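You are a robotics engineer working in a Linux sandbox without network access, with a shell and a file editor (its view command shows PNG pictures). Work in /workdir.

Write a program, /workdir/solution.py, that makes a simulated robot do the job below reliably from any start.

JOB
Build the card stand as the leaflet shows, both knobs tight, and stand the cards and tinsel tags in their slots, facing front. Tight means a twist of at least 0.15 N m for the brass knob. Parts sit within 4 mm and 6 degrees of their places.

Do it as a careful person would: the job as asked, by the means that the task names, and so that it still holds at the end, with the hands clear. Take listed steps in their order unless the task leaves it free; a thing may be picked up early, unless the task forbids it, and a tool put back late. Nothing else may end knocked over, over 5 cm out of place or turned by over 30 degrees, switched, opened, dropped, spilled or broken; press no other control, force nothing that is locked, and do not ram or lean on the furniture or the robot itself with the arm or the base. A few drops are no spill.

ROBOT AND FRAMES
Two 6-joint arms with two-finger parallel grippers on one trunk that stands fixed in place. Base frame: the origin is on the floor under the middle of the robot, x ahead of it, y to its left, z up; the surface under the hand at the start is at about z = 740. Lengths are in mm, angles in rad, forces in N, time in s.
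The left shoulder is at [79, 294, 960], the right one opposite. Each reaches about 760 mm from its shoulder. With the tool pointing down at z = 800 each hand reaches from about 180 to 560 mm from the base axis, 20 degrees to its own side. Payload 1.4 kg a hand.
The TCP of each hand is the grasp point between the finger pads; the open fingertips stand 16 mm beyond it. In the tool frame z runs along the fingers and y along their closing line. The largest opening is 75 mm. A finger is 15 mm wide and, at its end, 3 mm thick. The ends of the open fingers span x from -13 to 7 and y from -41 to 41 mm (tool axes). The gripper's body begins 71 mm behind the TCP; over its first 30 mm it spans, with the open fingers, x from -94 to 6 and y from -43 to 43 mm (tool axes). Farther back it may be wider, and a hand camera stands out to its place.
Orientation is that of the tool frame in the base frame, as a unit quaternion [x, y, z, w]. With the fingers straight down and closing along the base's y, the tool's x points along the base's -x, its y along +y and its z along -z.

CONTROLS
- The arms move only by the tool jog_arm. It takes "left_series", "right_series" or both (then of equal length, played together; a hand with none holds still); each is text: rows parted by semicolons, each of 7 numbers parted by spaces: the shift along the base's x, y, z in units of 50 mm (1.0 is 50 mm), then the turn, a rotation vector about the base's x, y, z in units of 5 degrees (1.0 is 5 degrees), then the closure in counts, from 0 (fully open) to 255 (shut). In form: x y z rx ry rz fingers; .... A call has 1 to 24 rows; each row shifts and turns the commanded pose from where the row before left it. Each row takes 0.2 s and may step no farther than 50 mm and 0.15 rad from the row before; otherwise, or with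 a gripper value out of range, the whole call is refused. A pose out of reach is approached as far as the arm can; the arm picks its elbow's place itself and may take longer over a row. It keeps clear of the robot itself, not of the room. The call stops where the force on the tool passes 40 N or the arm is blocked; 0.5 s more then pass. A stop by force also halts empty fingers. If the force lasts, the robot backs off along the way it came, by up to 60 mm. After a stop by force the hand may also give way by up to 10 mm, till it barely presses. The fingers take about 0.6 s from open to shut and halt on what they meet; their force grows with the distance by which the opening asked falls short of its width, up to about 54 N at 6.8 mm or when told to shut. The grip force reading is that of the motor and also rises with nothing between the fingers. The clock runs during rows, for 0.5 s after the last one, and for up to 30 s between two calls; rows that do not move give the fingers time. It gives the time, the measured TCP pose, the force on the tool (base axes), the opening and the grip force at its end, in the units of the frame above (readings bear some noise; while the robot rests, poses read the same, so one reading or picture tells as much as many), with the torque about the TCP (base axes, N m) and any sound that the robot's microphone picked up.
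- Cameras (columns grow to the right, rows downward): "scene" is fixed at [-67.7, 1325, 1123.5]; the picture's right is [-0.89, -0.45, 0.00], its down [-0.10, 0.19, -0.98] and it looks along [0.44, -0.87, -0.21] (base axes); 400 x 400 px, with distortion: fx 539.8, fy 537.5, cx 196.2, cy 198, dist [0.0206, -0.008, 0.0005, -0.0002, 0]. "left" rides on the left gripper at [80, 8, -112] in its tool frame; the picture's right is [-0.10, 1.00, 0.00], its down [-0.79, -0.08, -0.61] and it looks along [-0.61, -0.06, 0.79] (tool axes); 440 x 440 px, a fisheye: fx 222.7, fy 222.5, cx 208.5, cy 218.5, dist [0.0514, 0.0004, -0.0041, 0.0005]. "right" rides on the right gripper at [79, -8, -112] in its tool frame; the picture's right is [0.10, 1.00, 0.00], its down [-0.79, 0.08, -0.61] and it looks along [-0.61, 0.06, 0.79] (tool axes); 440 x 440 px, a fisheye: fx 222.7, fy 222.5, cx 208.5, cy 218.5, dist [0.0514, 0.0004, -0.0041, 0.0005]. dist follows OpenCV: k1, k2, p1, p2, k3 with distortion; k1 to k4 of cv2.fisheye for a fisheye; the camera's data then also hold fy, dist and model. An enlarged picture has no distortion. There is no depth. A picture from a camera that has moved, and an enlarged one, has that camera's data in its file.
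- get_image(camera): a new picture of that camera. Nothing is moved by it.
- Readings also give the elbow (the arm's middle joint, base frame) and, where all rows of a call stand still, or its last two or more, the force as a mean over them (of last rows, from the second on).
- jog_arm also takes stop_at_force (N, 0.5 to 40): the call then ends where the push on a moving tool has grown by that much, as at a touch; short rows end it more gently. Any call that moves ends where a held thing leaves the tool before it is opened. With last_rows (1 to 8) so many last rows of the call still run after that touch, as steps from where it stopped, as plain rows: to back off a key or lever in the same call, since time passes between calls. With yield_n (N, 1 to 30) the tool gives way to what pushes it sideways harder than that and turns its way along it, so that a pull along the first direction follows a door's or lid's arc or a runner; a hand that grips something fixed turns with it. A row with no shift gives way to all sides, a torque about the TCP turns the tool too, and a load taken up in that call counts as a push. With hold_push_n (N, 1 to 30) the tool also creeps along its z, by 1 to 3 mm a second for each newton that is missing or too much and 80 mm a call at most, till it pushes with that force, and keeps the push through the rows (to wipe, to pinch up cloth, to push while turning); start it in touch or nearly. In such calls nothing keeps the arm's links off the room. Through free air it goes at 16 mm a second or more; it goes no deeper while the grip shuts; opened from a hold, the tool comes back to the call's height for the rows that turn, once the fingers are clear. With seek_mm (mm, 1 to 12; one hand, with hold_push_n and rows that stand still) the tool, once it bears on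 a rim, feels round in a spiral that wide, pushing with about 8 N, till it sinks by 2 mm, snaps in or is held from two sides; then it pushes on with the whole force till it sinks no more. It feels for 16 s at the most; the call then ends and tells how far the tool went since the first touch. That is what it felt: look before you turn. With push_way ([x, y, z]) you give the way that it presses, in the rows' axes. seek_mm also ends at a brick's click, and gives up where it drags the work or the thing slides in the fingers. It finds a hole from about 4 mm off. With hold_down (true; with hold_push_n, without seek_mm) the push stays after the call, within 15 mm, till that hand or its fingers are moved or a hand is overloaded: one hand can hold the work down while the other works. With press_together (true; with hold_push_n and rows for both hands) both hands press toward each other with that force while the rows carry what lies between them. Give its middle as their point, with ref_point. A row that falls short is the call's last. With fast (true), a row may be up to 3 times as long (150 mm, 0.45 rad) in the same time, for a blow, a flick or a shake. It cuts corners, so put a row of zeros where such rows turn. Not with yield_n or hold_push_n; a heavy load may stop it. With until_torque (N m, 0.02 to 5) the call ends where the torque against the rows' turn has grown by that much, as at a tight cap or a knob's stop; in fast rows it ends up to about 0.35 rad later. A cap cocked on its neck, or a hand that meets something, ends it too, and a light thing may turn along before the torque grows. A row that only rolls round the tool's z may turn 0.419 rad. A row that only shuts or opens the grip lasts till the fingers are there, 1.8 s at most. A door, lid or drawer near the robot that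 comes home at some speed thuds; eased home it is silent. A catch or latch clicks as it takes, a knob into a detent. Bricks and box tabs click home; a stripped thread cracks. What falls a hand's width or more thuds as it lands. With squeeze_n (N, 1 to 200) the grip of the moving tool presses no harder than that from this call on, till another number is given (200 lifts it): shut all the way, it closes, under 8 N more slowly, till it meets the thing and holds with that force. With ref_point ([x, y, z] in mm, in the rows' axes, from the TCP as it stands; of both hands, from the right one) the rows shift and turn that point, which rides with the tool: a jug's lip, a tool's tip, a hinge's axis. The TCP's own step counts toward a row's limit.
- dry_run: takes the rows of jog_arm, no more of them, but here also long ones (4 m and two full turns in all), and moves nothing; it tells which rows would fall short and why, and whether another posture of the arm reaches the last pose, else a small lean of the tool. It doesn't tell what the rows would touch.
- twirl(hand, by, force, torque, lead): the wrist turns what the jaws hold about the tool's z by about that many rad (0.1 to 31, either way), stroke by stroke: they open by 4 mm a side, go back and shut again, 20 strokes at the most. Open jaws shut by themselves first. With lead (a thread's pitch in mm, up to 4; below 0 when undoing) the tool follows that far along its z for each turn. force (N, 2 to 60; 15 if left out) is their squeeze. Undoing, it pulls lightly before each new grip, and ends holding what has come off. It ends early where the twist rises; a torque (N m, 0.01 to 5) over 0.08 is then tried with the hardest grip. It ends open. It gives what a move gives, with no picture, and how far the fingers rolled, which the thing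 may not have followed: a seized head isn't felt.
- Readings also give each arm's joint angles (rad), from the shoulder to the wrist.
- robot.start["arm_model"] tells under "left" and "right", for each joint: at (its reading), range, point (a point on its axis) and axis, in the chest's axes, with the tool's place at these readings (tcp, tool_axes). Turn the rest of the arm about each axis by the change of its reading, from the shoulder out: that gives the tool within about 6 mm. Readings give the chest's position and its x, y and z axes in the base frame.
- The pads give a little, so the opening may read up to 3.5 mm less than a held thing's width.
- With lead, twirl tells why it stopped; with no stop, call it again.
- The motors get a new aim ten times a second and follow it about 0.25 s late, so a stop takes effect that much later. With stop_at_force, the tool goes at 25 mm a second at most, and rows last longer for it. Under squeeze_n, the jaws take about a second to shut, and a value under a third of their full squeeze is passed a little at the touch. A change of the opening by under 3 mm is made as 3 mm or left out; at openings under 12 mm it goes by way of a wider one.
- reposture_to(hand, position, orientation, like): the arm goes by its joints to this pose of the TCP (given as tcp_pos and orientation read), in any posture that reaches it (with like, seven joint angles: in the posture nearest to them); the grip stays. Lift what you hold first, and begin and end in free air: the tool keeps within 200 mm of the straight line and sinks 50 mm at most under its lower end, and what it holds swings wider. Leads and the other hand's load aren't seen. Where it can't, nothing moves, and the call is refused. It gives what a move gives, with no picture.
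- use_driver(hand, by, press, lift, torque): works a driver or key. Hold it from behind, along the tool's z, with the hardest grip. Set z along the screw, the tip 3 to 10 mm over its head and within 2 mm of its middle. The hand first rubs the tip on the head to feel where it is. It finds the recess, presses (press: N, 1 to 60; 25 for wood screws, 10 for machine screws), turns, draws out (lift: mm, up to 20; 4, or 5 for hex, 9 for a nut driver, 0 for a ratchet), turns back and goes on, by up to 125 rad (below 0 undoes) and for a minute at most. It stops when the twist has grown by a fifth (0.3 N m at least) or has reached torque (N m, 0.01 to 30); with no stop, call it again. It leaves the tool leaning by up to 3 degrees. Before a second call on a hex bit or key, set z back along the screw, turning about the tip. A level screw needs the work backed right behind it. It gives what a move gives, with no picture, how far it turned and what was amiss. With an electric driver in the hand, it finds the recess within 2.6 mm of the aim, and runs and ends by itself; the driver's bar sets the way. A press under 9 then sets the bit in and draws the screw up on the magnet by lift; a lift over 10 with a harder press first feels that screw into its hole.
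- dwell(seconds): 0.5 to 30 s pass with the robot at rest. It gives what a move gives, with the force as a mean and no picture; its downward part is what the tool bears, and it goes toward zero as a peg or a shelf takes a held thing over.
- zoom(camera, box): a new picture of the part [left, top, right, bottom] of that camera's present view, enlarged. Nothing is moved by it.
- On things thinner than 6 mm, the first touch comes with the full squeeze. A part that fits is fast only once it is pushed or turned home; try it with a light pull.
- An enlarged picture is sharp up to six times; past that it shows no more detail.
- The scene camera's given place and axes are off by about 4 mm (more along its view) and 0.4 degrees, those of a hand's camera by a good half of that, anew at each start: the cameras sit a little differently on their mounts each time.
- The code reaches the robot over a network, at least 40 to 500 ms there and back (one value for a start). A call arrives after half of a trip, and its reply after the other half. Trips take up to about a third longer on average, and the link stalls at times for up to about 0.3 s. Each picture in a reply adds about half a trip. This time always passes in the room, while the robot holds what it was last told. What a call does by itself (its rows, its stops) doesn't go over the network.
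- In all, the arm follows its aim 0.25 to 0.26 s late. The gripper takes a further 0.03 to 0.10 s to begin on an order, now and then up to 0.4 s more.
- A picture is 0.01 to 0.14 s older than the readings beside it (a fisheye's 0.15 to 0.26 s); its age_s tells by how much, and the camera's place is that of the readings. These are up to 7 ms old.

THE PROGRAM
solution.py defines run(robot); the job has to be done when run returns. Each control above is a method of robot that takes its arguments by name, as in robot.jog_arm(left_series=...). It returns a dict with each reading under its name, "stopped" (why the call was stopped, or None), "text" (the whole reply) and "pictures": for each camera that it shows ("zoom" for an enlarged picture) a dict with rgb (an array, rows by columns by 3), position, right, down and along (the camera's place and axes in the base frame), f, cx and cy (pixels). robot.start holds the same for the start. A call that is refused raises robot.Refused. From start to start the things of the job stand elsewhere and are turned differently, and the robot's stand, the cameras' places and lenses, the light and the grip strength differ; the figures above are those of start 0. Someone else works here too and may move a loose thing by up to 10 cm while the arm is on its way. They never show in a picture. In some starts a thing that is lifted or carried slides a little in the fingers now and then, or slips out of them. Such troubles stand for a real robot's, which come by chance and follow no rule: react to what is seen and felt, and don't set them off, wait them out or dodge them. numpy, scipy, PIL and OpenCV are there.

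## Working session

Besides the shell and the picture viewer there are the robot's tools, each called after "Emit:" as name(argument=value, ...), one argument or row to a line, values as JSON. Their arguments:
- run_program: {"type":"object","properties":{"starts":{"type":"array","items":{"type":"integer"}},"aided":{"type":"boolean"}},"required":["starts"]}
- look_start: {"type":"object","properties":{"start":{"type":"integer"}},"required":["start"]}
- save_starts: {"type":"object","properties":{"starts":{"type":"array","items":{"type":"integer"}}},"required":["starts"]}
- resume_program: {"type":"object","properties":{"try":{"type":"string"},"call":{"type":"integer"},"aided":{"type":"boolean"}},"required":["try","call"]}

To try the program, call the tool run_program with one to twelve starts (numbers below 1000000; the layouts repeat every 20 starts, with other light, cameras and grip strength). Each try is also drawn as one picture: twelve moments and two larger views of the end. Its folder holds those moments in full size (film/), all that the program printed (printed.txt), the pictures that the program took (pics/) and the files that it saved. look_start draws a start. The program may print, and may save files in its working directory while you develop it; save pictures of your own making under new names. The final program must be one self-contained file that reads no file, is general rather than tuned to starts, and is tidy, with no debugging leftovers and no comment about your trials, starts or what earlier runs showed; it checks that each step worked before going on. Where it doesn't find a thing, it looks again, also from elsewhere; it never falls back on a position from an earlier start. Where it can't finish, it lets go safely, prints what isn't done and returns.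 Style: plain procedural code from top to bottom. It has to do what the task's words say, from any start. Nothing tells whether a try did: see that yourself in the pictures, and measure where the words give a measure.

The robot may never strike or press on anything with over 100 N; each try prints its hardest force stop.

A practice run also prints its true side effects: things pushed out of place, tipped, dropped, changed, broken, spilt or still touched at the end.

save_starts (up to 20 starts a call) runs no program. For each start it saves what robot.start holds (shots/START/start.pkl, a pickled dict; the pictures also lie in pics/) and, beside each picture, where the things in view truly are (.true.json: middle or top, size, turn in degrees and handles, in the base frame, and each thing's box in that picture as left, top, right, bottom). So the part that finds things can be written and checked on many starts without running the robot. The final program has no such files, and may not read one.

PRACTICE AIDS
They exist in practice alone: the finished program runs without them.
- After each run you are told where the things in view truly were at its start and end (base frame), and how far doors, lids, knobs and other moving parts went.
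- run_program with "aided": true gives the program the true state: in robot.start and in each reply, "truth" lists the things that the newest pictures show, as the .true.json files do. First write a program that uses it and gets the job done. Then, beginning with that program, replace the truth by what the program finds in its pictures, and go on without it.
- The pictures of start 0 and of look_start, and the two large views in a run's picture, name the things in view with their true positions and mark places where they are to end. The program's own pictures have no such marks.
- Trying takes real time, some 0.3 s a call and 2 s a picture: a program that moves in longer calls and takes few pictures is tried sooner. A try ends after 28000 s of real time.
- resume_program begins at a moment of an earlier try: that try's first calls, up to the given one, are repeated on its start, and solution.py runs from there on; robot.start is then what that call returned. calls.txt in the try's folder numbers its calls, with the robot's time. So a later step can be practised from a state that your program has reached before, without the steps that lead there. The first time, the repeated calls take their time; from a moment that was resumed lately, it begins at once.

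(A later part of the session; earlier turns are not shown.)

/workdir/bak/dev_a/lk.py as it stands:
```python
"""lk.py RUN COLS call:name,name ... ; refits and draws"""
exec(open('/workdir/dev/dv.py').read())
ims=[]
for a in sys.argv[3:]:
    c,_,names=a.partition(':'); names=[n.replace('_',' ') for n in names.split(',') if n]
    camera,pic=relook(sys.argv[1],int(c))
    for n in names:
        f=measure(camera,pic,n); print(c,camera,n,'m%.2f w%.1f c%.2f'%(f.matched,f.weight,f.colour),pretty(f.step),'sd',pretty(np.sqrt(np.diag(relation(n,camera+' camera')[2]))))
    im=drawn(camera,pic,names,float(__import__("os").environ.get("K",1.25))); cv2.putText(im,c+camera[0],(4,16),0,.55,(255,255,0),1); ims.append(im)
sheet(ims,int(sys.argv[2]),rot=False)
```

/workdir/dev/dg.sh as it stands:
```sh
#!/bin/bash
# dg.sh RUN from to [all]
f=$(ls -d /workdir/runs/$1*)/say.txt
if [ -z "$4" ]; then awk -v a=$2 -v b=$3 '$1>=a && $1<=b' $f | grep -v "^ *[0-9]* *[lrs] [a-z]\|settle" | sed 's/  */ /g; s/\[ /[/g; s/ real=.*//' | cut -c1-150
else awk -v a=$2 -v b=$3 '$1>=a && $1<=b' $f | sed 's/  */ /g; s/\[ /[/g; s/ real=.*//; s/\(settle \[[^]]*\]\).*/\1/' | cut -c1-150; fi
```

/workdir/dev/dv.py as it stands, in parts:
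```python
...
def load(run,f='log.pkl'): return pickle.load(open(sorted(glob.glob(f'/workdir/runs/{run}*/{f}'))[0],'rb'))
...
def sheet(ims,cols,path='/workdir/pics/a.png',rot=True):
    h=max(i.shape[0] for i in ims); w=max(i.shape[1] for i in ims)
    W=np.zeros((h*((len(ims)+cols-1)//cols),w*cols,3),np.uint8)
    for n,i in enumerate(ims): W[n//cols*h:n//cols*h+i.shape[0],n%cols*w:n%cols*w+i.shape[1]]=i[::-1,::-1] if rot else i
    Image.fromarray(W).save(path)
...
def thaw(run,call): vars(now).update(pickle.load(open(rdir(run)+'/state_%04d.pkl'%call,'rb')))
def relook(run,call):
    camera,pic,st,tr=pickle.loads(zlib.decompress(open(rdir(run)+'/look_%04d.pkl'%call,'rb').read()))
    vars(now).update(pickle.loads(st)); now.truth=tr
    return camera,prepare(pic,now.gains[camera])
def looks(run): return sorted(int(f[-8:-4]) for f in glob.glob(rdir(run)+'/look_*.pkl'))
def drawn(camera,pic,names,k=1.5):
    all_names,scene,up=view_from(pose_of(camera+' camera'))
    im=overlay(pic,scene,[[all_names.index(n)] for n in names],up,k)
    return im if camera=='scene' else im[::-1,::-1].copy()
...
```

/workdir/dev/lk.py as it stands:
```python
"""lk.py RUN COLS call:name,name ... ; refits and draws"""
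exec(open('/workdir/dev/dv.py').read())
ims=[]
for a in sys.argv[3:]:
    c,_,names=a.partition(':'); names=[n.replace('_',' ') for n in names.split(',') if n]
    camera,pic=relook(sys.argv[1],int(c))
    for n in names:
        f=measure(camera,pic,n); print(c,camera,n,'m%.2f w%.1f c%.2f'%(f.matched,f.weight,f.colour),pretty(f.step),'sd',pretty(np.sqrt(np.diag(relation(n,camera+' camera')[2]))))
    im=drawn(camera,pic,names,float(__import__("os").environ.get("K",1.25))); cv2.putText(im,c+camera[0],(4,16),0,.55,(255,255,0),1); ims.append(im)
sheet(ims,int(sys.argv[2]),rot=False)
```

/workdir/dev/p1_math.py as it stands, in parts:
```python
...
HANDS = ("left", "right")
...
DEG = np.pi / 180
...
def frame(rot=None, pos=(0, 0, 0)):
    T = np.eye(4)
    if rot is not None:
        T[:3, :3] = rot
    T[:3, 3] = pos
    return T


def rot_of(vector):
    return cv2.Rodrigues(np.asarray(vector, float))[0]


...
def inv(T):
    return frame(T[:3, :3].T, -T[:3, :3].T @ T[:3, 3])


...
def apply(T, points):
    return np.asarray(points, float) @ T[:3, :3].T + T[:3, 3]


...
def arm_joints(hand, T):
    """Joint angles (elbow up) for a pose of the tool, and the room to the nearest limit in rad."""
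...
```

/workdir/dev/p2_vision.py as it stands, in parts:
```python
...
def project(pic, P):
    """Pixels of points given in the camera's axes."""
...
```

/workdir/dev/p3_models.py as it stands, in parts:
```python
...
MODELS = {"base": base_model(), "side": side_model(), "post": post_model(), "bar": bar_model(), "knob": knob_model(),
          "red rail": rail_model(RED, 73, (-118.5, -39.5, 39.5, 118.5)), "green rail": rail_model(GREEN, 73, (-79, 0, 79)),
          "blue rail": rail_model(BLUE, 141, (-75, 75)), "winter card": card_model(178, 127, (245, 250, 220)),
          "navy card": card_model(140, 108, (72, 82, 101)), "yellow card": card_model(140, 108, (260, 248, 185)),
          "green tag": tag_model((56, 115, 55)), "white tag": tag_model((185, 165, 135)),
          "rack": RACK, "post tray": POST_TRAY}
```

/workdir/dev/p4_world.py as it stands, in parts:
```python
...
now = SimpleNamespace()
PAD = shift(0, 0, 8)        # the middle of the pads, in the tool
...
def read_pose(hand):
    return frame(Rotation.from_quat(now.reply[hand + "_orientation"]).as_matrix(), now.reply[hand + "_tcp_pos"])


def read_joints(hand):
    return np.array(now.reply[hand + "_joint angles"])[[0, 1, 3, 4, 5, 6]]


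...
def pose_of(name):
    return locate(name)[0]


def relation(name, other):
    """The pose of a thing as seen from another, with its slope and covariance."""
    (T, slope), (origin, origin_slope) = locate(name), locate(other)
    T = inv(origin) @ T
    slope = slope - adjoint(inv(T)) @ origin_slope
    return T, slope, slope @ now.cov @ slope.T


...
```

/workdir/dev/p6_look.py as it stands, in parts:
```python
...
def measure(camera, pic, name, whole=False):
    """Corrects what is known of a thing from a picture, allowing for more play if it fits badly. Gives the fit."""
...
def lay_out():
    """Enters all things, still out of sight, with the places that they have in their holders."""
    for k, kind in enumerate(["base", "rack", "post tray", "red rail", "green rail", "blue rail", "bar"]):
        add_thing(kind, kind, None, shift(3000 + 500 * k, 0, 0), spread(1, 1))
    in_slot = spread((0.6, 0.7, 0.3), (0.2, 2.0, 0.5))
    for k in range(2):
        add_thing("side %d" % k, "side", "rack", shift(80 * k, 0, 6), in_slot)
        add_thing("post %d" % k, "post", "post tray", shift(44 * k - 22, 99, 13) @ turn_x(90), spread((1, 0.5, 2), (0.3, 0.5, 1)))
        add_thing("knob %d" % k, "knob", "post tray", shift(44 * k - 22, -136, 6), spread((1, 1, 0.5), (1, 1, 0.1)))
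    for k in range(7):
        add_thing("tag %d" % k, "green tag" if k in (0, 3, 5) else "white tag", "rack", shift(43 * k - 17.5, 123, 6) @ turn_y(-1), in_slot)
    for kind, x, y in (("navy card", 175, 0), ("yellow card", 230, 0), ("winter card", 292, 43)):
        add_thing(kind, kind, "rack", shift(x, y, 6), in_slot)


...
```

```bash
cd /workdir/dev; ./dg.sh 024_start5 0 297 | head -70;  ./dg.sh 024_start8 110 135 | head -14
```

```text
 12 == do_step post 0 t=22
 13 TROUBLE post 0 a pose is out of reach
 13 refind post 0
 15 == do_step post 0 t=32
 18 close_on right post 0 pad [0. 5. 110.] z [0. -1. -0.]
 24 hand_over right
 28 close_on left post 0 pad [0. 0. 150.] z [0. -0.3 -1. ]
 34 == insert left post 0 t=87
 46 glide [0.8 -0.2 28.2 | -0.0 -0.1 -0.1] [28.2 28.2] [2.6, 0.4, 0.7]
 47 glide [1.5 -5.1 26.4 | -0.7 -0.3 -0.2] [26.5 26.3] [0.4, 0.2, -0.3]
 52 glide [-0.6 1.2 26.8 | 0.1 0.1 0.0] [26.8 26.8] [4.0, -0.7, 1.8]
 53 glide [3.0 0.4 25.0 | -0.1 -1.7 -0.0] [25. 24.9] [1.9, 0.6, 12.4]
 59 glide [-2.1 -0.8 26.5 | -0.1 0.3 -0.2] [26.5 26.5] [2.2, 0.6, 3.9]
 60 glide [-0.2 -0.5 25.1 | -0.1 -1.3 -0.2] [25.1 25.1] [0.6, 0.6, 13.1]
 64 glide [-1.6 0.9 26.6 | 0.1 0.3 -0.1] [26.6 26.6] [4.0, 0.0, 6.4]
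 65 glide [2.9 1.4 25.2 | -0.1 -1.5 -0.1] [25.3 25.2] [1.6, -1.1, 13.1]
 73 glide [-4.9 0.2 25.3 | 0.2 0.6 -0.1] [25.3 25.4] [-0.1, -0.6, 2.6]
 74 glide [1.1 -0.0 23.8 | -0.1 -1.5 0.0] [23.8 23.7] [1.0, -0.2, 12.5]
 77 glide [-1.0 -0.7 24.9 | -0.1 0.6 0.0] [24.9 24.9] [4.0, -0.1, 3.9]
 78 glide [4.4 -1.2 23.6 | -0.2 -1.6 0.0] [23.6 23.5] [0.3, 0.3, 12.2]
 84 glide [-1.9 1.6 25.2 | 0.0 0.3 -0.0] [25.2 25.2] [2.1, 0.6, 4.4]
 85 glide [5.9 1.4 23.9 | -0.1 -2.0 -0.1] [23.9 23.9] [0.2, 0.5, 12.5]
 86 TROUBLE post 0 the post 0 does not go in
 87 refind base
 89 == do_step post 0 t=236
 89 == insert left post 0 t=236
 99 glide [-1.8 -0.7 28.9 | -0.0 0.3 0.0] [28.9 28.9] [2.4, -0.3, 6.5]
 100 glide [6.2 -0.7 28.9 | 0.2 -1.1 -0.1] [28.9 28.9] [0.9, 0.4, 4.2]
 104 glide [-1.4 -0.8 29.1 | -0.1 0.2 -0.4] [29.1 29.1] [0.6, 0.4, 5.5]
 105 glide [5.0 4.2 29.1 | 0.9 -1.0 0.2] [29. 29.2] [1.2, 0.1, 4.7]
 113 glide [-0.1 -0.3 25.4 | 0.1 -0.1 0.1] [25.4 25.4] [1.1, 0.7, 0.9]
 114 glide [0.3 -0.0 2.2 | 0.2 -0.1 -0.0] [2.2 2.2] [1.3, 0.8, 0.9]
 116 seated? post 0 [0.8 -0.2 1.3 | 0.2 -0.3 -0.1] [1.2 1.3]
 120 seated? post 0 [0.6 0.4 0.8 | -2.2 0.2 0.2] [1. 0.5]
 120 == do_step post 1 t=308
 122 close_on left post 1 pad [0. 5. 150.] z [0. -1. 0.]
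 126 == insert left post 1 t=325
 128 STOPPED stopped in row 4 (left hand): the held thing left the tool; the commanded pose is now the measured one
 128 TROUBLE post 1 stopped in row 4 (left hand): the held thing left the tool; the commanded pose is now the measured one
 128 refind post 1
 130 == do_step post 1 t=335
 130 refind post 1
 134 close_on left post 1 pad [0. 3. 110.] z [0. -1. 0.]
 138 == insert left post 1 t=354
 149 glide [-2.0 -0.3 26.4 | -0.1 0.3 -0.2] [26.4 26.4] [-1.5, 2.4, 2.2]
 150 glide [0.9 -1.3 -0.4 | -0.1 0.2 -0.0] [-0.4 -0.4] [-3.0, 2.0, 1.9]
 152 seated? post 1 [0.2 -1.4 0.6 | -0.4 0.3 -0.1] [0.6 0.5]
 156 seated? post 1 [0.3 -1.3 -0.4 | -0.6 0.6 0.2] [-0.3 -0.4]
 156 == do_step bar t=391
 156 refind bar
 160 TROUBLE bar no grip on the bar
 160 refind bar
 161 == do_step bar t=402
 161 refind bar
 162 TROUBLE bar no grip on the bar
 162 refind bar
 163 == do_step bar t=402
 163 refind bar
 164 TROUBLE bar no grip on the bar
 164 refind bar
 165 == do_step bar t=402
 165 refind bar
 166 TROUBLE bar no grip on the bar
 166 Traceback (most recent call last):
 166 == end t=402
 113 seated? red rail [-0.2 0.5 -0.2 | 0.2 -0.0 -0.1] [-0.7 0.2]
 113 == do_step green rail t=230
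 113 refind green rail
 117 close_on left green rail pad [0. -30. 13.] z [1. -0.3 0. ]
 123 hand_over left
 125 TROUBLE green rail no free way for the right arm
 126 refind base
 128 == do_step green rail t=274
 128 hand_over left
 129 TROUBLE green rail no free way for the right arm
 130 refind base
 131 == do_step green rail t=276
 131 hand_over left
 132 TROUBLE green rail no free way for the right arm
```

```bash
cd /workdir/dev; ./dg.sh 024_start5 37 58 all | grep -v base; cat > /tmp/a.py <<'E'
exec(open('/workdir/dev/dv.py').read())
L=load('024_start5'); thaw('024_start5',34); aim=now.arms['left'].aim
for c,n,kw,r in L:
    if c<=34 or c>53 or 'left_series' not in kw: continue
    for x in kw['left_series'].split(';'):
        v=np.array([float(a) for a in x.split()]); aim=frame(rot_of(v[3:6]*5*DEG)@aim[:3,:3],aim[:3,3]+v[:3]*50)
    now.reply=r
    if c>44: print(c,(1000*(arm_joints('left',aim)[0]-read_joints('left'))).round(0),(aim-read_pose('left'))[:3,3].round(1),r['left_contact_force'],r['left_wrist_torque'],r['left_width'], read_joints('left'))
E
python3 /tmp/a.py; K=0.8 python3 lk.py 024_start5 4 43:post_0,base 44:post_0,base 56:post_0,base 57:post_0,base >/dev/null
```

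```text
 37 l post 0 m0.85 w20.4 c0.93 [-0.4 -0.9 -0.5 | -0.1 0.1 -0.1] 
 38 r post 0 m0.55 w10.1 c0.51 [-0.4 0.2 0.3 | -0.1 -1.1 -0.3] 
 39 settle [4.6 -6.2 3.8 | -1.7 -1.2 0.4]
 40 settle [2.8 0.1 1.7 | -0.0 -0.4 0.0]
 41 l post 0 m0.89 w20.3 c0.94 [0.1 -0.0 -0.2 | -0.0 0.1 -0.0] 
 42 r post 0 m0.67 w10.6 c0.62 [-0.4 0.2 0.1 | -0.0 -0.3 -0.0] 
 43 settle [-1.4 -0.3 -1.1 | 0.1 0.3 0.0]
 44 settle [-0.7 -1.3 -0.9 | -0.1 0.1 -0.1]
 45 settle [0.3 -0.0 1.6 | 0.0 -0.0 0.1]
 46 glide [0.8 -0.2 28.2 | -0.0 -0.1 -0.1] [28.2 28.2] [2.6, 0.4, 0.7]
 47 glide [1.5 -5.1 26.4 | -0.7 -0.3 -0.2] [26.5 26.3] [0.4, 0.2, -0.3]
 49 settle [1.9 1.4 -0.2 | 0.0 -0.3 0.1]
 50 settle [-1.5 1.0 0.6 | 0.0 0.2 0.2]
 51 settle [-0.2 -0.7 -0.3 | -0.1 -0.1 -0.0]
 52 glide [-0.6 1.2 26.8 | 0.1 0.1 0.0] [26.8 26.8] [4.0, -0.7, 1.8]
 53 glide [3.0 0.4 25.0 | -0.1 -1.7 -0.0] [25. 24.9] [1.9, 0.6, 12.4]
 55 settle [-2.9 -0.1 -2.0 | -0.1 0.3 -0.2]
 56 l post 0 m0.80 w20.4 c0.94 [-2.8 0.2 -0.1 | 0.1 1.2 0.0] 
 57 r post 0 m0.78 w10.5 c0.62 [-0.4 0.1 0.7 | 0.0 0.4 -0.1] 
 58 settle [0.4 -0.0 0.7 | 0.1 0.0 0.1]
45 [ 11. -31.  14. -12.   5.  22.] [-0.6 -4.7  8.8] [1.3, 0.4, -1.2] [0.0, -0.04, -0.03] 12.9 [0.12 0.58 1.18 1.15 1.59 0.11]
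46 [ 12. -33.  37. -30.   7.  23.] [-1.3 -4.6  3.8] [2.6, 0.4, 0.7] [-0.06, 0.01, 0.0] 12.9 [0.12 0.58 1.19 1.13 1.59 0.11]
47 [  8. -28.  32. -23.  16.  19.] [-1.4 -1.5  3.5] [0.4, 0.2, -0.3] [-0.09, -0.04, -0.02] 12.9 [0.13 0.57 1.2  1.11 1.58 0.11]
48 [  7. -37.  10. -14.  10.  18.] [ 0.7 -2.8 12.8] [2.5, -0.1, -1.4] [-0.03, -0.03, -0.03] 12.9 [0.13 0.56 1.14 1.2  1.58 0.11]
49 [  8. -32.  19. -20.   5.  20.] [ 0.4 -3.3  7.8] [-0.9, 1.1, -2.1] [-0.01, -0.01, 0.0] 12.9 [0.12 0.58 1.17 1.15 1.59 0.11]
50 [  7. -33.  21. -14.   6.  21.] [-1.2 -3.   8.4] [2.1, -0.2, -1.1] [-0.01, 0.02, -0.03] 12.9 [0.12 0.58 1.17 1.15 1.59 0.11]
51 [ 10. -33.  21. -17.   6.  22.] [-1.  -4.   7.8] [2.8, 0.1, -0.2] [-0.03, 0.0, -0.04] 12.9 [0.12 0.58 1.17 1.15 1.59 0.11]
52 [ 11. -33.  32. -28.   6.  23.] [-0.7 -4.4  5.2] [4.0, -0.7, 1.8] [0.01, 0.07, -0.02] 12.9 [0.12 0.57 1.2  1.12 1.59 0.11]
53 [  9.  24.  66. -70.   3.  23.] [ -0.5  -4.1 -26.3] [1.9, 0.6, 12.4] [0.01, 0.36, -0.02] 12.9 [0.12 0.54 1.27 1.06 1.59 0.11]Traceback (most recent call last):
  File "/workdir/dev/lk.py", line 6, in <module>
    camera,pic=relook(sys.argv[1],int(c))
               ~~~~~~^^^^^^^^^^^^^^^^^^^^
  File "<string>", line 48, in relook
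FileNotFoundError: [Errno 2] No such file or directory: '/workdir/runs/024_start5/look_0043.pkl'
```

View /workdir/pics/a.png

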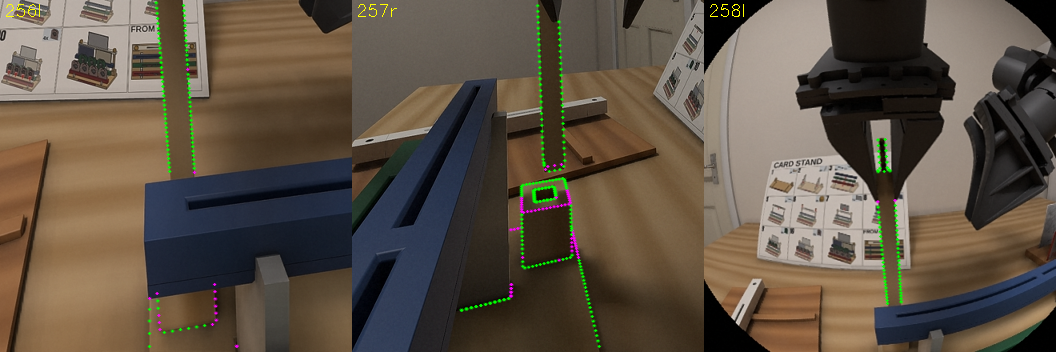

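```bash
cd /workdir/dev; sed -i "s/    camera,pic=relook(sys.argv\[1\],int(c))/    c=str(min(looks(sys.argv[1]),key=lambda k:abs(k-int(c)+.1))); camera,pic=relook(sys.argv[1],int(c))/" lk.py; K=1.3 python3 lk.py 024_start5 2 56:post_0,base 57:post_0,base
```

```text
56 left post 0 m0.87 w20.4 c0.94 [ -2.7   0.3  -0.2 |  0.1   1.2  -0.0] sd [  0.8   0.3   1.7 |  0.1   0.6   0.5]
56 left base m0.70 w27.3 c0.81 [  0.4  -0.6   0.9 | -0.0   0.0  -0.2] sd [  0.6   0.3   1.0 |  0.2   0.2   0.2]
57 right post 0 m0.79 w10.5 c0.62 [ -0.2   0.2   0.3 |  0.0   0.4  -0.1] sd [  0.4   0.8   0.7 |  0.3   0.3   0.5]
57 right base m0.71 w48.8 c0.80 [  0.1  -0.2  -0.3 | -0.0   0.0  -0.1] sd [  0.5   0.7   0.7 |  0.2   0.2   0.2]
```

View /workdir/pics/a.png

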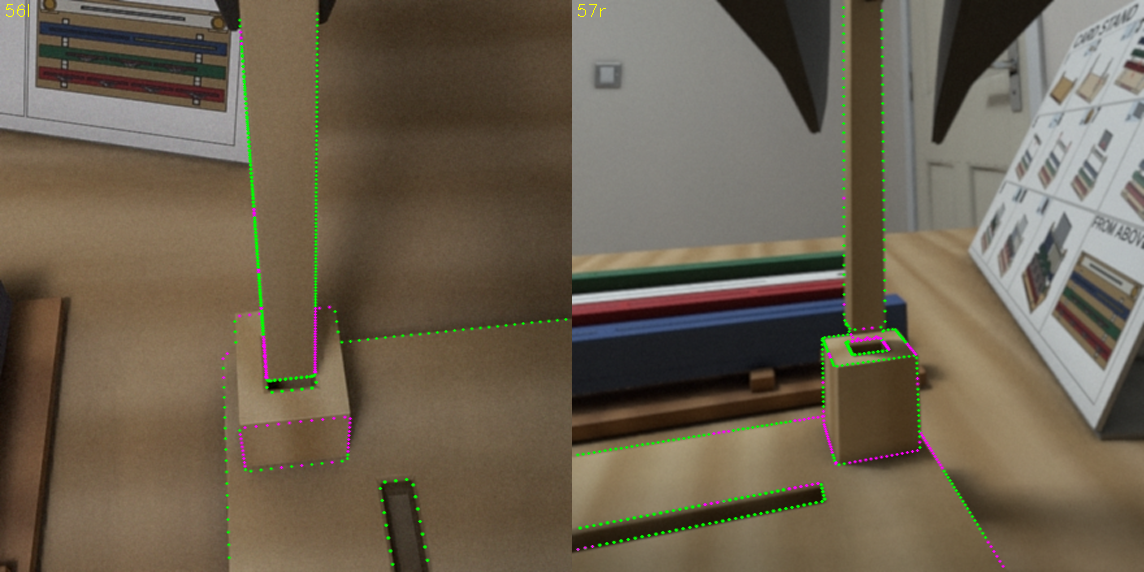

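```bash
cd /workdir/dev; cat > crop.py <<'E'
"""crop.py RUN half k call:thing:x,y,z:names ... ; raw crop + wire overlay round a point of a thing"""
exec(open('/workdir/dev/dv.py').read())
run,half,k=sys.argv[1],int(sys.argv[2]),float(sys.argv[3]); ims=[];raw=[]
for a in sys.argv[4:]:
    c,thing,p,names=a.replace('_',' ').split(':'); c=min(looks(run),key=lambda j:abs(j-int(c)+.1)); camera,pic=relook(run,c); names=[n for n in names.split(',') if n]
    for n in names: measure(camera,pic,n)
    uv=project(pic,apply(inv(pose_of(camera+' camera'))@pose_of(thing),[[float(v) for v in p.split(',')]]))[0]
    uv=np.clip(uv,half,439-half); u,v=((439-uv)*k).astype(int); h=int(half*k)
    for L,nm in ((ims,names),(raw,[])):
        im=drawn(camera,pic,nm,k)[v-h:v+h,u-h:u+h]; im=np.clip(im*1.35,0,255).astype(np.uint8); cv2.putText(im,str(c)+camera[0],(4,16),0,.55,(255,255,0),1); L.append(im)
sheet(raw+ims,len(ims) if len(ims)>1 else 2,rot=False)
E
python3 crop.py 024_start5 55 3 56:base:65,148,52:post_0,base 57:base:65,148,52:post_0,base 38:base:65,148,66:post_0,base
```

```text
(no output)
```

View /workdir/pics/a.png

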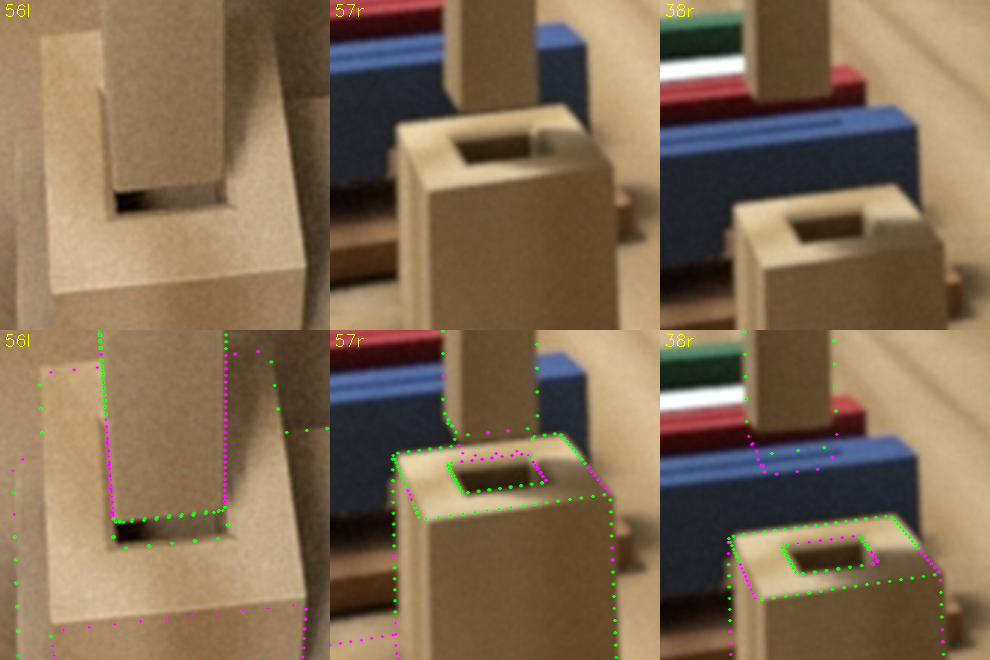

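```bash
cd /workdir/dev; python3 - <<'E'
import json
seen=set()
for c in ['scene','left','right']:
  for t in json.load(open(f'/workdir/shots/5/pics/000_{c}.true.json'))['things']:
    if t['name'] not in seen: seen.add(t['name']); print({k:v for k,v in t.items() if k not in('box',)})
E
python3 crop.py 024_start5 50 3 17:post_0:0,0,8:post_0 17:post_0:0,0,180:post_0 27:post_0:0,0,8:post_0 28:post_0:0,0,180:post_0;  ./dg.sh 024_start5 15 28 all | grep "post 0"
```

```text
{'name': 'stand base', 'centre': [424.0, 97.0, 768.0], 'size': [340.0, 170.0, 56.0], 'yaw': -89.0, 'tilt': 0, 'foot_top_z': [740.0, 796.0]}
{'name': 'stepped side', 'centre': [232.0, -286.0, 804.0], 'size': [120.0, 9.0, 116.0], 'yaw': -91.0, 'tilt': 0, 'foot_top_z': [746.0, 862.0]}
{'name': 'red rail', 'centre': [364.0, 405.0, 770.0], 'size': [330.0, 22.0, 26.0], 'yaw': 2.0, 'tilt': 0, 'foot_top_z': [757.0, 783.0]}
{'name': 'green rail', 'centre': [360.0, 509.0, 770.0], 'size': [330.0, 22.0, 26.0], 'yaw': 2.0, 'tilt': 0, 'foot_top_z': [757.0, 783.0]}
{'name': 'blue rail', 'centre': [366.0, 353.0, 770.0], 'size': [330.0, 22.0, 26.0], 'yaw': 2.0, 'tilt': 0, 'foot_top_z': [757.0, 783.0]}
{'name': 'post', 'centre': [233.0, 131.0, 753.0], 'size': [14.0, 14.0, 198.0], 'yaw': 84.0, 'tilt': 90, 'foot_top_z': [746.0, 760.0]}
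{'name': 'top bar', 'centre': [362.0, 457.0, 767.0], 'size': [330.0, 22.0, 20.0], 'yaw': 2.0, 'tilt': 0, 'foot_top_z': [757.0, 777.0]}
{'name': 'tinsel tag', 'centre': [254.0, -164.0, 795.0], 'size': [71.0, 10.0, 99.0], 'yaw': -91.0, 'tilt': 2, 'foot_top_z': [746.0, 845.0]}
 15 l post 0 m0.82 w16.5 c0.82 [-0.0 -0.1 0.3 | -0.1 -0.2 0.3] 
 15 == do_step post 0 t=32
 18 r post 0 m0.75 w10.8 c0.76 [-0.4 -0.1 -0.0 | -0.0 0.2 0.1] 
 18 close_on right post 0 pad [0. 5. 110.] z [0. -1. -0.]
 27 r post 0 m0.76 w15.0 c0.67 [-0.8 5.6 -5.4 | 3.1 -0.4 -0.3] 
 28 l post 0 m0.80 w23.5 c0.71 [2.2 -5.8 -7.0 | -1.1 0.3 0.2] 
 28 close_on left post 0 pad [0. 0. 150.] z [0. -0.3 -1. ]
```

View /workdir/pics/a.png

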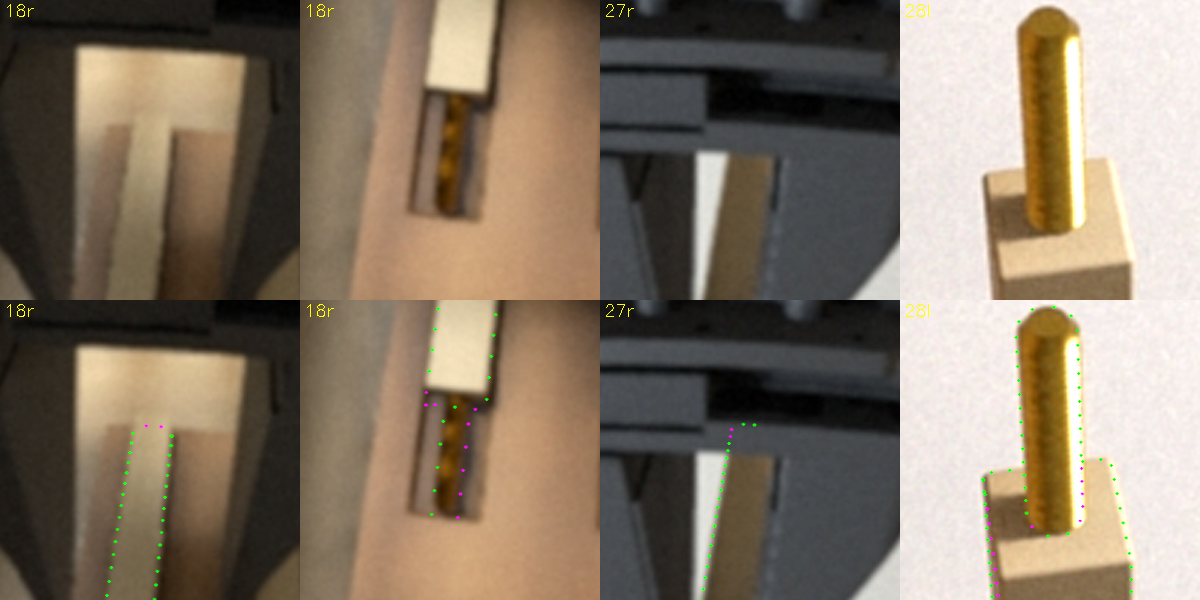

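```bash
cd /workdir/dev; cat > er.py <<'E'
"""er.py RUN name from to: estimate minus truth of a thing's centre (and of the base) before each look"""
exec(open('/workdir/dev/dv.py').read())
run,name,a,b=sys.argv[1],sys.argv[2].replace('_',' '),int(sys.argv[3]),int(sys.argv[4])
TN={'base':'stand base','side':'stepped side','bar':'top bar','green tag':'tinsel tag','white tag':'tinsel tag'}
def err(n):
    k=now.things[n].kind; m=MODELS[k]; c=apply(pose_of(n),[(m['low']+m['high'])/2])[0]
    T=[np.array(t['centre']) for t in now.truth or [] if t['name']==TN.get(k,k)]
    return (c-min(T,key=lambda t:np.linalg.norm(t-c))).round(1) if T else None
for c in looks(run):
    if a<=c<=b:
        camera,pic=relook(run,c); th=now.things[name]
        print(c,camera[0],th.parent,'err',err(name),'base',err('base'),'sd rel base',np.sqrt(np.diag(relation(name,'base')[2]))[:3].round(1), 'in hand',(inv(th.pose)@PAD)[:3,3].round(1) if th.parent in HANDS else '')
E
python3 er.py 024_start5 post_0 18 112
```

```text
18 r post tray err [-3.4 -3.9  2.1] base [-1.  -0.  -0.1] sd rel base [2.7 2.1 2.6] in hand 
27 r right err [-0.7  1.8  4.7] base [-1.2 -0.5 -0.1] sd rel base [3.5 5.4 4.2] in hand [  0.    7.9 107. ]
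28 l right err [ 1.9 -0.3  5.7] base [-1.4 -1.  -0.1] sd rel base [3.2 3.2 2.5] in hand [  0.1   7.8 111.1]
37 l left err [ 1.2  2.3 -3. ] base [-1.4 -0.7 -0.1] sd rel base [5.6 2.7 4.7] in hand [ -1.6  -0.  149.2]
38 r left err [ 0.3 -0.4 -4.3] base [-1.2 -0.  -0.1] sd rel base [1.6 0.4 3.5] in hand [ -1.5   0.1 149.6]
41 l left err [-1.8 -2.7 -3.7] base [-1.1  0.   0. ] sd rel base [0.9 0.8 0.9] in hand [  0.3  -0.1 149.4]
42 r left err [-1.5 -1.3 -4. ] base [-1.1 -0.4  0. ] sd rel base [0.5 0.3 0.8] in hand [  0.1  -0.1 149.2]
56 l left err [ 0.5 -2.4 -3. ] base [-0.8 -0.9  0. ] sd rel base [7.6 1.4 1.8] in hand [  0.7  -0.1 148.9]
57 r left err [-0.8 -1.9 -3.5] base [-0.7 -1.   0. ] sd rel base [0.8 0.4 1.7] in hand [  0.6  -0.1 148.8]
68 l left err [ 1.7 -2.5 -3.5] base [-0.5 -1.2  0. ] sd rel base [7.5 1.4 1.8] in hand [  0.   -0.1 148. ]
69 r left err [ 1.  -2.  -3.8] base [-0.5 -1.3  0.1] sd rel base [1.  0.4 1.7] in hand [ -0.3  -0.1 148.1]
81 l left err [ 4.  -2.1 -4.2] base [-0.2 -1.3  0.1] sd rel base [7.6 2.3 1.9] in hand [  0.8  -0.1 149.1]
82 r left err [ 1.2 -1.8 -4.5] base [-0.2 -1.4  0.1] sd rel base [1.1 0.4 1.7] in hand [  0.8  -0.1 149. ]
87 l left err [ 1.3 -0.8 -5.4] base [-0.  -1.4  0.1] sd rel base [11.9  2.5  2.5] in hand [  0.2  -0.1 148.8]
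89 r left err [-0.3 -0.9 -0.8] base [-0.1 -1.4  0.1] sd rel base [1. 1. 1.] in hand [ -0.5   0.  144.5]
92 l left err [ 1.  -1.4 -0.7] base [ 0.8 -1.9  0.1] sd rel base [2.2 1.7 1. ] in hand [ -0.5   0.  144.5]
93 r left err [ 1.2 -1.6 -0.9] base [ 0.3 -1.6  0.1] sd rel base [0.6 0.4 0.9] in hand [ -0.6   0.1 144.6]
95 l left err [-0.1 -1.7 -1.2] base [-0.2 -1.6  0.1] sd rel base [0.7 0.7 0.7] in hand [  0.6  -0.  144.2]
96 r left err [-0.  -1.8 -0.2] base [-0.2 -1.6  0.1] sd rel base [0.4 0.3 0.6] in hand [  0.5  -0.  144.3]
108 l left err [ 0.3 -1.6 -1. ] base [-0.4 -1.6  0.1] sd rel base [7.3 1.4 1.7] in hand [  0.9  -0.1 144.1]
109 r left err [-0.2 -1.9 -1.2] base [-0.4 -1.5  0.1] sd rel base [1.  0.4 1.6] in hand [  0.9  -0.1 144.2]
```

```bash
cd /workdir/dev; ./dg.sh 024_start2 31 39 all;  grep -A12 "^  89   close_on" ../runs/024_start2/say.txt | cut -c1-110; ./dg.sh 024_start2 146 184 all | grep -v settle
```

```text
 31 refind base
 33 r base m0.90 w67.2 c0.84 [1.4 -3.7 -0.2 | 0.1 0.6 -0.6] 
 33 refind post tray
 34 r base m0.92 w34.6 c0.86 [-0.4 0.6 1.0 | 0.2 0.4 0.1] 
 34 r post tray m0.52 w40.4 c0.65 [1.8 2.4 -3.2 | -0.1 -0.1 1.8] 
 34 == do_step post 0 t=58
 37 r post tray m0.30 w24.8 c0.64 [-0.5 0.9 -0.6 | 0.2 0.2 -0.3] BAD
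 37 r post 0 m0.26 w10.5 c0.46 [-0.5 -0.1 -0.8 | 0.0 -0.4 -0.1] BAD
 37 TROUBLE post 0 the post 0 is not where it was
 37 refind post 0
 39 r base m0.98 w19.5 c0.89 [0.5 0.5 0.8 | 0.2 -0.1 0.0] 
 39 r post tray m0.39 w48.0 c0.64 [2.7 -1.1 1.6 | 1.7 -0.4 -0.8] BAD
 39 r post 0 m0.73 w16.0 c0.72 [0.2 0.3 -3.1 | -0.1 -0.1 0.0] 
 39 == do_step post 0 t=70
  89   close_on left post 1 pad [  0.   5. 150.] z [ 0. -1.  0.]
  90      settle [ -0.6  -0.5   1.0 |  0.4   0.1   0.0] [-4.1 -2.5  0.5  3.1 -1.8 -2.6]
  91      settle [  5.2  -5.6  11.4 |  1.3   1.2   0.0] [ -4.6 -23.4  -7.7   2.6   2.5  -2.4]
  92      settle [  3.8  -4.9  10.4 |  1.7   0.4  -0.1] [ -0.6 -40.4 -16.8   6.1  19.8  -1.1]
  93      settle [  3.3  -4.9  10.1 |  1.2   0.6  -0.1] [ -0.4 -55.2 -29.7  14.2  28.8  -3.1]
  96 TROUBLE post 1 the left hand does not get to its grip
  96   refind post 1
  97    r base        m0.84 w21.5 c0.80 [ -0.7   0.4  -0.8 | -0.0   0.1   0.0] 
  97    r post tray   m0.80 w25.8 c0.72 [  0.1   1.9  -1.0 |  1.0   0.6   0.3] 
  97    r post 1      m0.70 w 7.7 c0.51 [  0.1  -0.4  -1.4 | -0.2  -0.3   0.2] 
  97 == do_step post 1 t=195 real=254 pics=24 cpu=15
  99    l post tray   m0.88 w15.7 c0.57 [  1.9   1.5   1.0 |  0.1   1.3  -0.0] 
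  99    l post 1      m1.00 w 7.7 c0.87 [  0.7  -0.0  -0.4 |  0.0   0.2  -0.1] 
 146 hand_over left
 149 l bar m0.87 w21.7 c0.68 [-0.0 -0.4 0.6 | 0.3 0.0 -0.2] 
 150 slid bar
 150 r bar m1.00 w16.9 c0.93 [0.7 -7.3 -0.8 | -0.7 0.3 0.5] 
 150 close_on right bar pad [0. -30. 10.] z [-1. 0.3 -0. ]
 156 == insert right bar t=321
 156 TROUBLE bar no free way for the right arm
 157 r bar m0.93 w 5.1 c0.72 [-0.1 -0.3 0.3 | -0.4 0.0 0.5] 
 157 refind base
 159 l base m0.88 w73.7 c0.89 [-2.0 1.1 1.0 | -0.1 -0.3 -0.3] 
 159 == do_step bar t=328
 159 == insert right bar t=328
 163 r post 0 m0.95 w 3.2 c0.70 [-1.2 1.1 -0.1 | -0.0 0.1 0.1] 
 163 r post 1 m0.00 w 0.0 c0.50 [0.0 0.0 0.0 | 0.0 0.0 0.0] BAD
 163 r bar m0.94 w 5.1 c0.72 [0.3 0.2 0.0 | 0.0 0.0 0.1] 
 164 l post 0 m0.85 w13.5 c0.87 [0.4 -2.6 1.1 | 0.5 -0.1 0.4] 
 164 l post 1 m0.67 w 5.4 c0.92 [-2.2 -0.3 0.1 | 0.0 -0.1 -0.3] 
 164 l bar m0.99 w39.7 c0.85 [-1.0 12.8 -0.9 | -0.1 -0.7 -0.8] 
 166 r post 0 m0.93 w 2.5 c0.64 [-0.4 0.5 0.1 | 0.0 0.0 0.0] 
 166 r post 1 m0.00 w 0.0 c0.50 [0.0 0.0 0.0 | 0.0 0.0 0.0] BAD
 166 slid bar
 166 r bar m0.91 w10.6 c0.67 [0.1 -3.5 -0.2 | -0.1 0.3 -0.2] 
 167 l post 0 m0.70 w13.4 c0.87 [-0.3 -0.4 -0.1 | -0.1 0.1 0.3] 
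 167 l post 1 m0.71 w 2.7 c0.95 [-0.2 -0.0 -0.0 | 0.0 0.0 0.0] 
 167 slid bar
 167 l bar m0.99 w39.7 c0.87 [-0.5 18.1 -0.5 | 0.1 -0.6 0.0] 
 169 glide [-0.8 0.5 26.8 | -0.1 0.1 0.1] [27.2 26.5] [0.3, -0.6, 1.7]
 170 glide [0.6 -1.8 19.7 | -0.1 0.0 -0.1] [19.8 19.5] [0.9, -0.4, -0.6]
 171 glide [0.9 -1.2 3.2 | 0.6 -0.5 0.1] [1.8 4.7] [0.2, -1.0, 0.4]
 172 r post 0 m0.41 w 1.6 c0.55 [-0.4 0.2 0.0 | 0.0 0.0 0.0] BAD
 172 r post 1 m0.00 w 0.0 c0.50 [0.0 0.0 0.0 | 0.0 0.0 0.0] BAD
 172 r bar m0.95 w13.3 c0.68 [0.6 0.2 0.0 | 0.1 0.3 0.4] 
 173 l post 0 m0.58 w 8.9 c0.92 [-0.6 -0.4 -0.9 | -0.0 -1.5 0.3] 
 173 l post 1 m0.53 w 2.6 c0.86 [0.2 0.0 0.0 | -0.0 -0.0 0.0] 
 173 l bar m0.98 w34.5 c0.89 [0.6 -0.1 0.4 | 0.2 0.1 2.6] 
 173 seated? bar [4.2 -1.3 4.0 | 0.7 -0.4 2.1] [2.1 5.9]
 176 glide [-0.9 -0.3 27.5 | -0.2 0.1 -0.1] [28.1 26.8] [-0.6, -0.3, 1.6]
 177 glide [-1.3 -1.0 18.8 | -0.0 0.3 0.1] [18.9 18.7] [-2.3, -2.1, 0.5]
 178 glide [-1.2 0.1 0.0 | -0.3 0.4 0.2] [0.7 -0.6] [-0.7, -0.6, 0.8]
 179 r post 0 m1.00 w 1.2 c0.63 [0.1 -0.4 -0.1 | -0.1 -0.0 0.0] BAD
 179 r post 1 m0.00 w 0.0 c0.50 [0.0 0.0 0.0 | 0.0 0.0 0.0] BAD
 179 r bar m0.98 w12.9 c0.63 [0.7 0.0 0.0 | -0.0 0.1 0.7] 
 180 l post 0 m0.60 w 7.3 c0.88 [0.1 0.0 -4.0 | -1.7 1.2 -0.1] 
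 180 l post 1 m0.33 w 1.5 c0.17 [0.0 -0.0 0.0 | -0.0 -0.0 0.0] BAD
 180 l bar m1.00 w35.6 c0.90 [1.6 1.0 -0.6 | 0.1 -0.1 3.1] 
 180 seated? bar [-1.1 -1.8 1.3 | -0.2 0.4 4.6] [1.7 0.8]
 184 l post 0 m0.49 w12.2 c0.69 [-0.1 0.8 0.8 | -0.2 0.1 0.6] 
 184 l post 1 m0.88 w 6.0 c0.86 [0.7 -0.1 0.3 | -0.0 -0.1 0.1] 
 184 l bar m1.00 w43.7 c0.91 [1.9 0.4 -0.5 | 0.1 0.2 0.7] 
 184 seated? bar [0.5 -1.8 0.3 | -0.1 0.9 5.3] [0.6 0.1]
 184 == do_step knob 0 t=387
```

```bash
cd /workdir/dev; K=0.75 python3 lk.py 024_start2 4 37:post_tray,post_0 89:post_tray,post_1 163:bar,post_0,post_1 164:bar,post_0,post_1 166:bar,post_0,post_1 167:bar,post_0,post_1 172:bar,post_0,post_1 173:bar,post_0,post_1 >/dev/null; python3 er.py 024_start2 bar 148 184
```

```text
149 l left err [-1.   7.   2.1] base [-1.3  6.6  0.2] sd rel base [1.3 2.7 3. ] in hand [-0.  -1.7  6.1]
150 r left err [-1.5  6.8  1.8] base [-1.3  6.6  0.2] sd rel base [1.3 1.7 2.3] in hand [ 0.  -1.3  5.6]
157 r right err [ 1.4 19.  15.3] base [-1.3  6.6  0.2] sd rel base [5.1 8.1 1.3] in hand [-0.4 30.6 10. ]
159 l right err [ 1.  18.3 16. ] base [-1.3  6.6  0.2] sd rel base [2.9 7.8 1.2] in hand [-0.2 30.7 10. ]
163 r right err [-2.6 -8.8 -0.9] base [-3.   7.6  0.3] sd rel base [3.4 8.  1.3] in hand [-0.2 30.8 10. ]
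164 l right err [-2.2 -8.9 -0.7] base [-3.4  8.   0.3] sd rel base [2.9 7.8 1.3] in hand [-0.4 30.6 10. ]
166 r right err [-3.5  3.1 -0.8] base [-3.7  7.2  0.5] sd rel base [1. 2. 1.] in hand [ 0.1 18.  10. ]
167 l right err [ -1.1 -75.5  -0.5] base [-3.8  7.3  0.5] sd rel base [2.2 5.3 1.2] in hand [-0.2 96.6 10.4]
172 r right err [-4.5  3.4 -0.7] base [-3.8  7.1  0.5] sd rel base [1.6 2.6 1.3] in hand [ 0.3 18.5 10.9]
173 l right err [-4.1  3.5 -0.7] base [-3.7  7.2  0.5] sd rel base [1.4 2.4 1.1] in hand [-0.  18.3 10.8]
179 r right err [-4.9  2.7 -0.3] base [-3.8  7.1  0.5] sd rel base [1.6 2.2 1.1] in hand [ 0.4 18.6 10.7]
180 l right err [-4.5  2.7 -0.3] base [-3.7  7.1  0.5] sd rel base [1.5 2.2 1.1] in hand [ 0.1 18.6 10.7]
184 l base err [-5.2  2.7 -0.7] base [-3.8  7.1  0.5] sd rel base [1.3 2.6 3.1] in hand 
```

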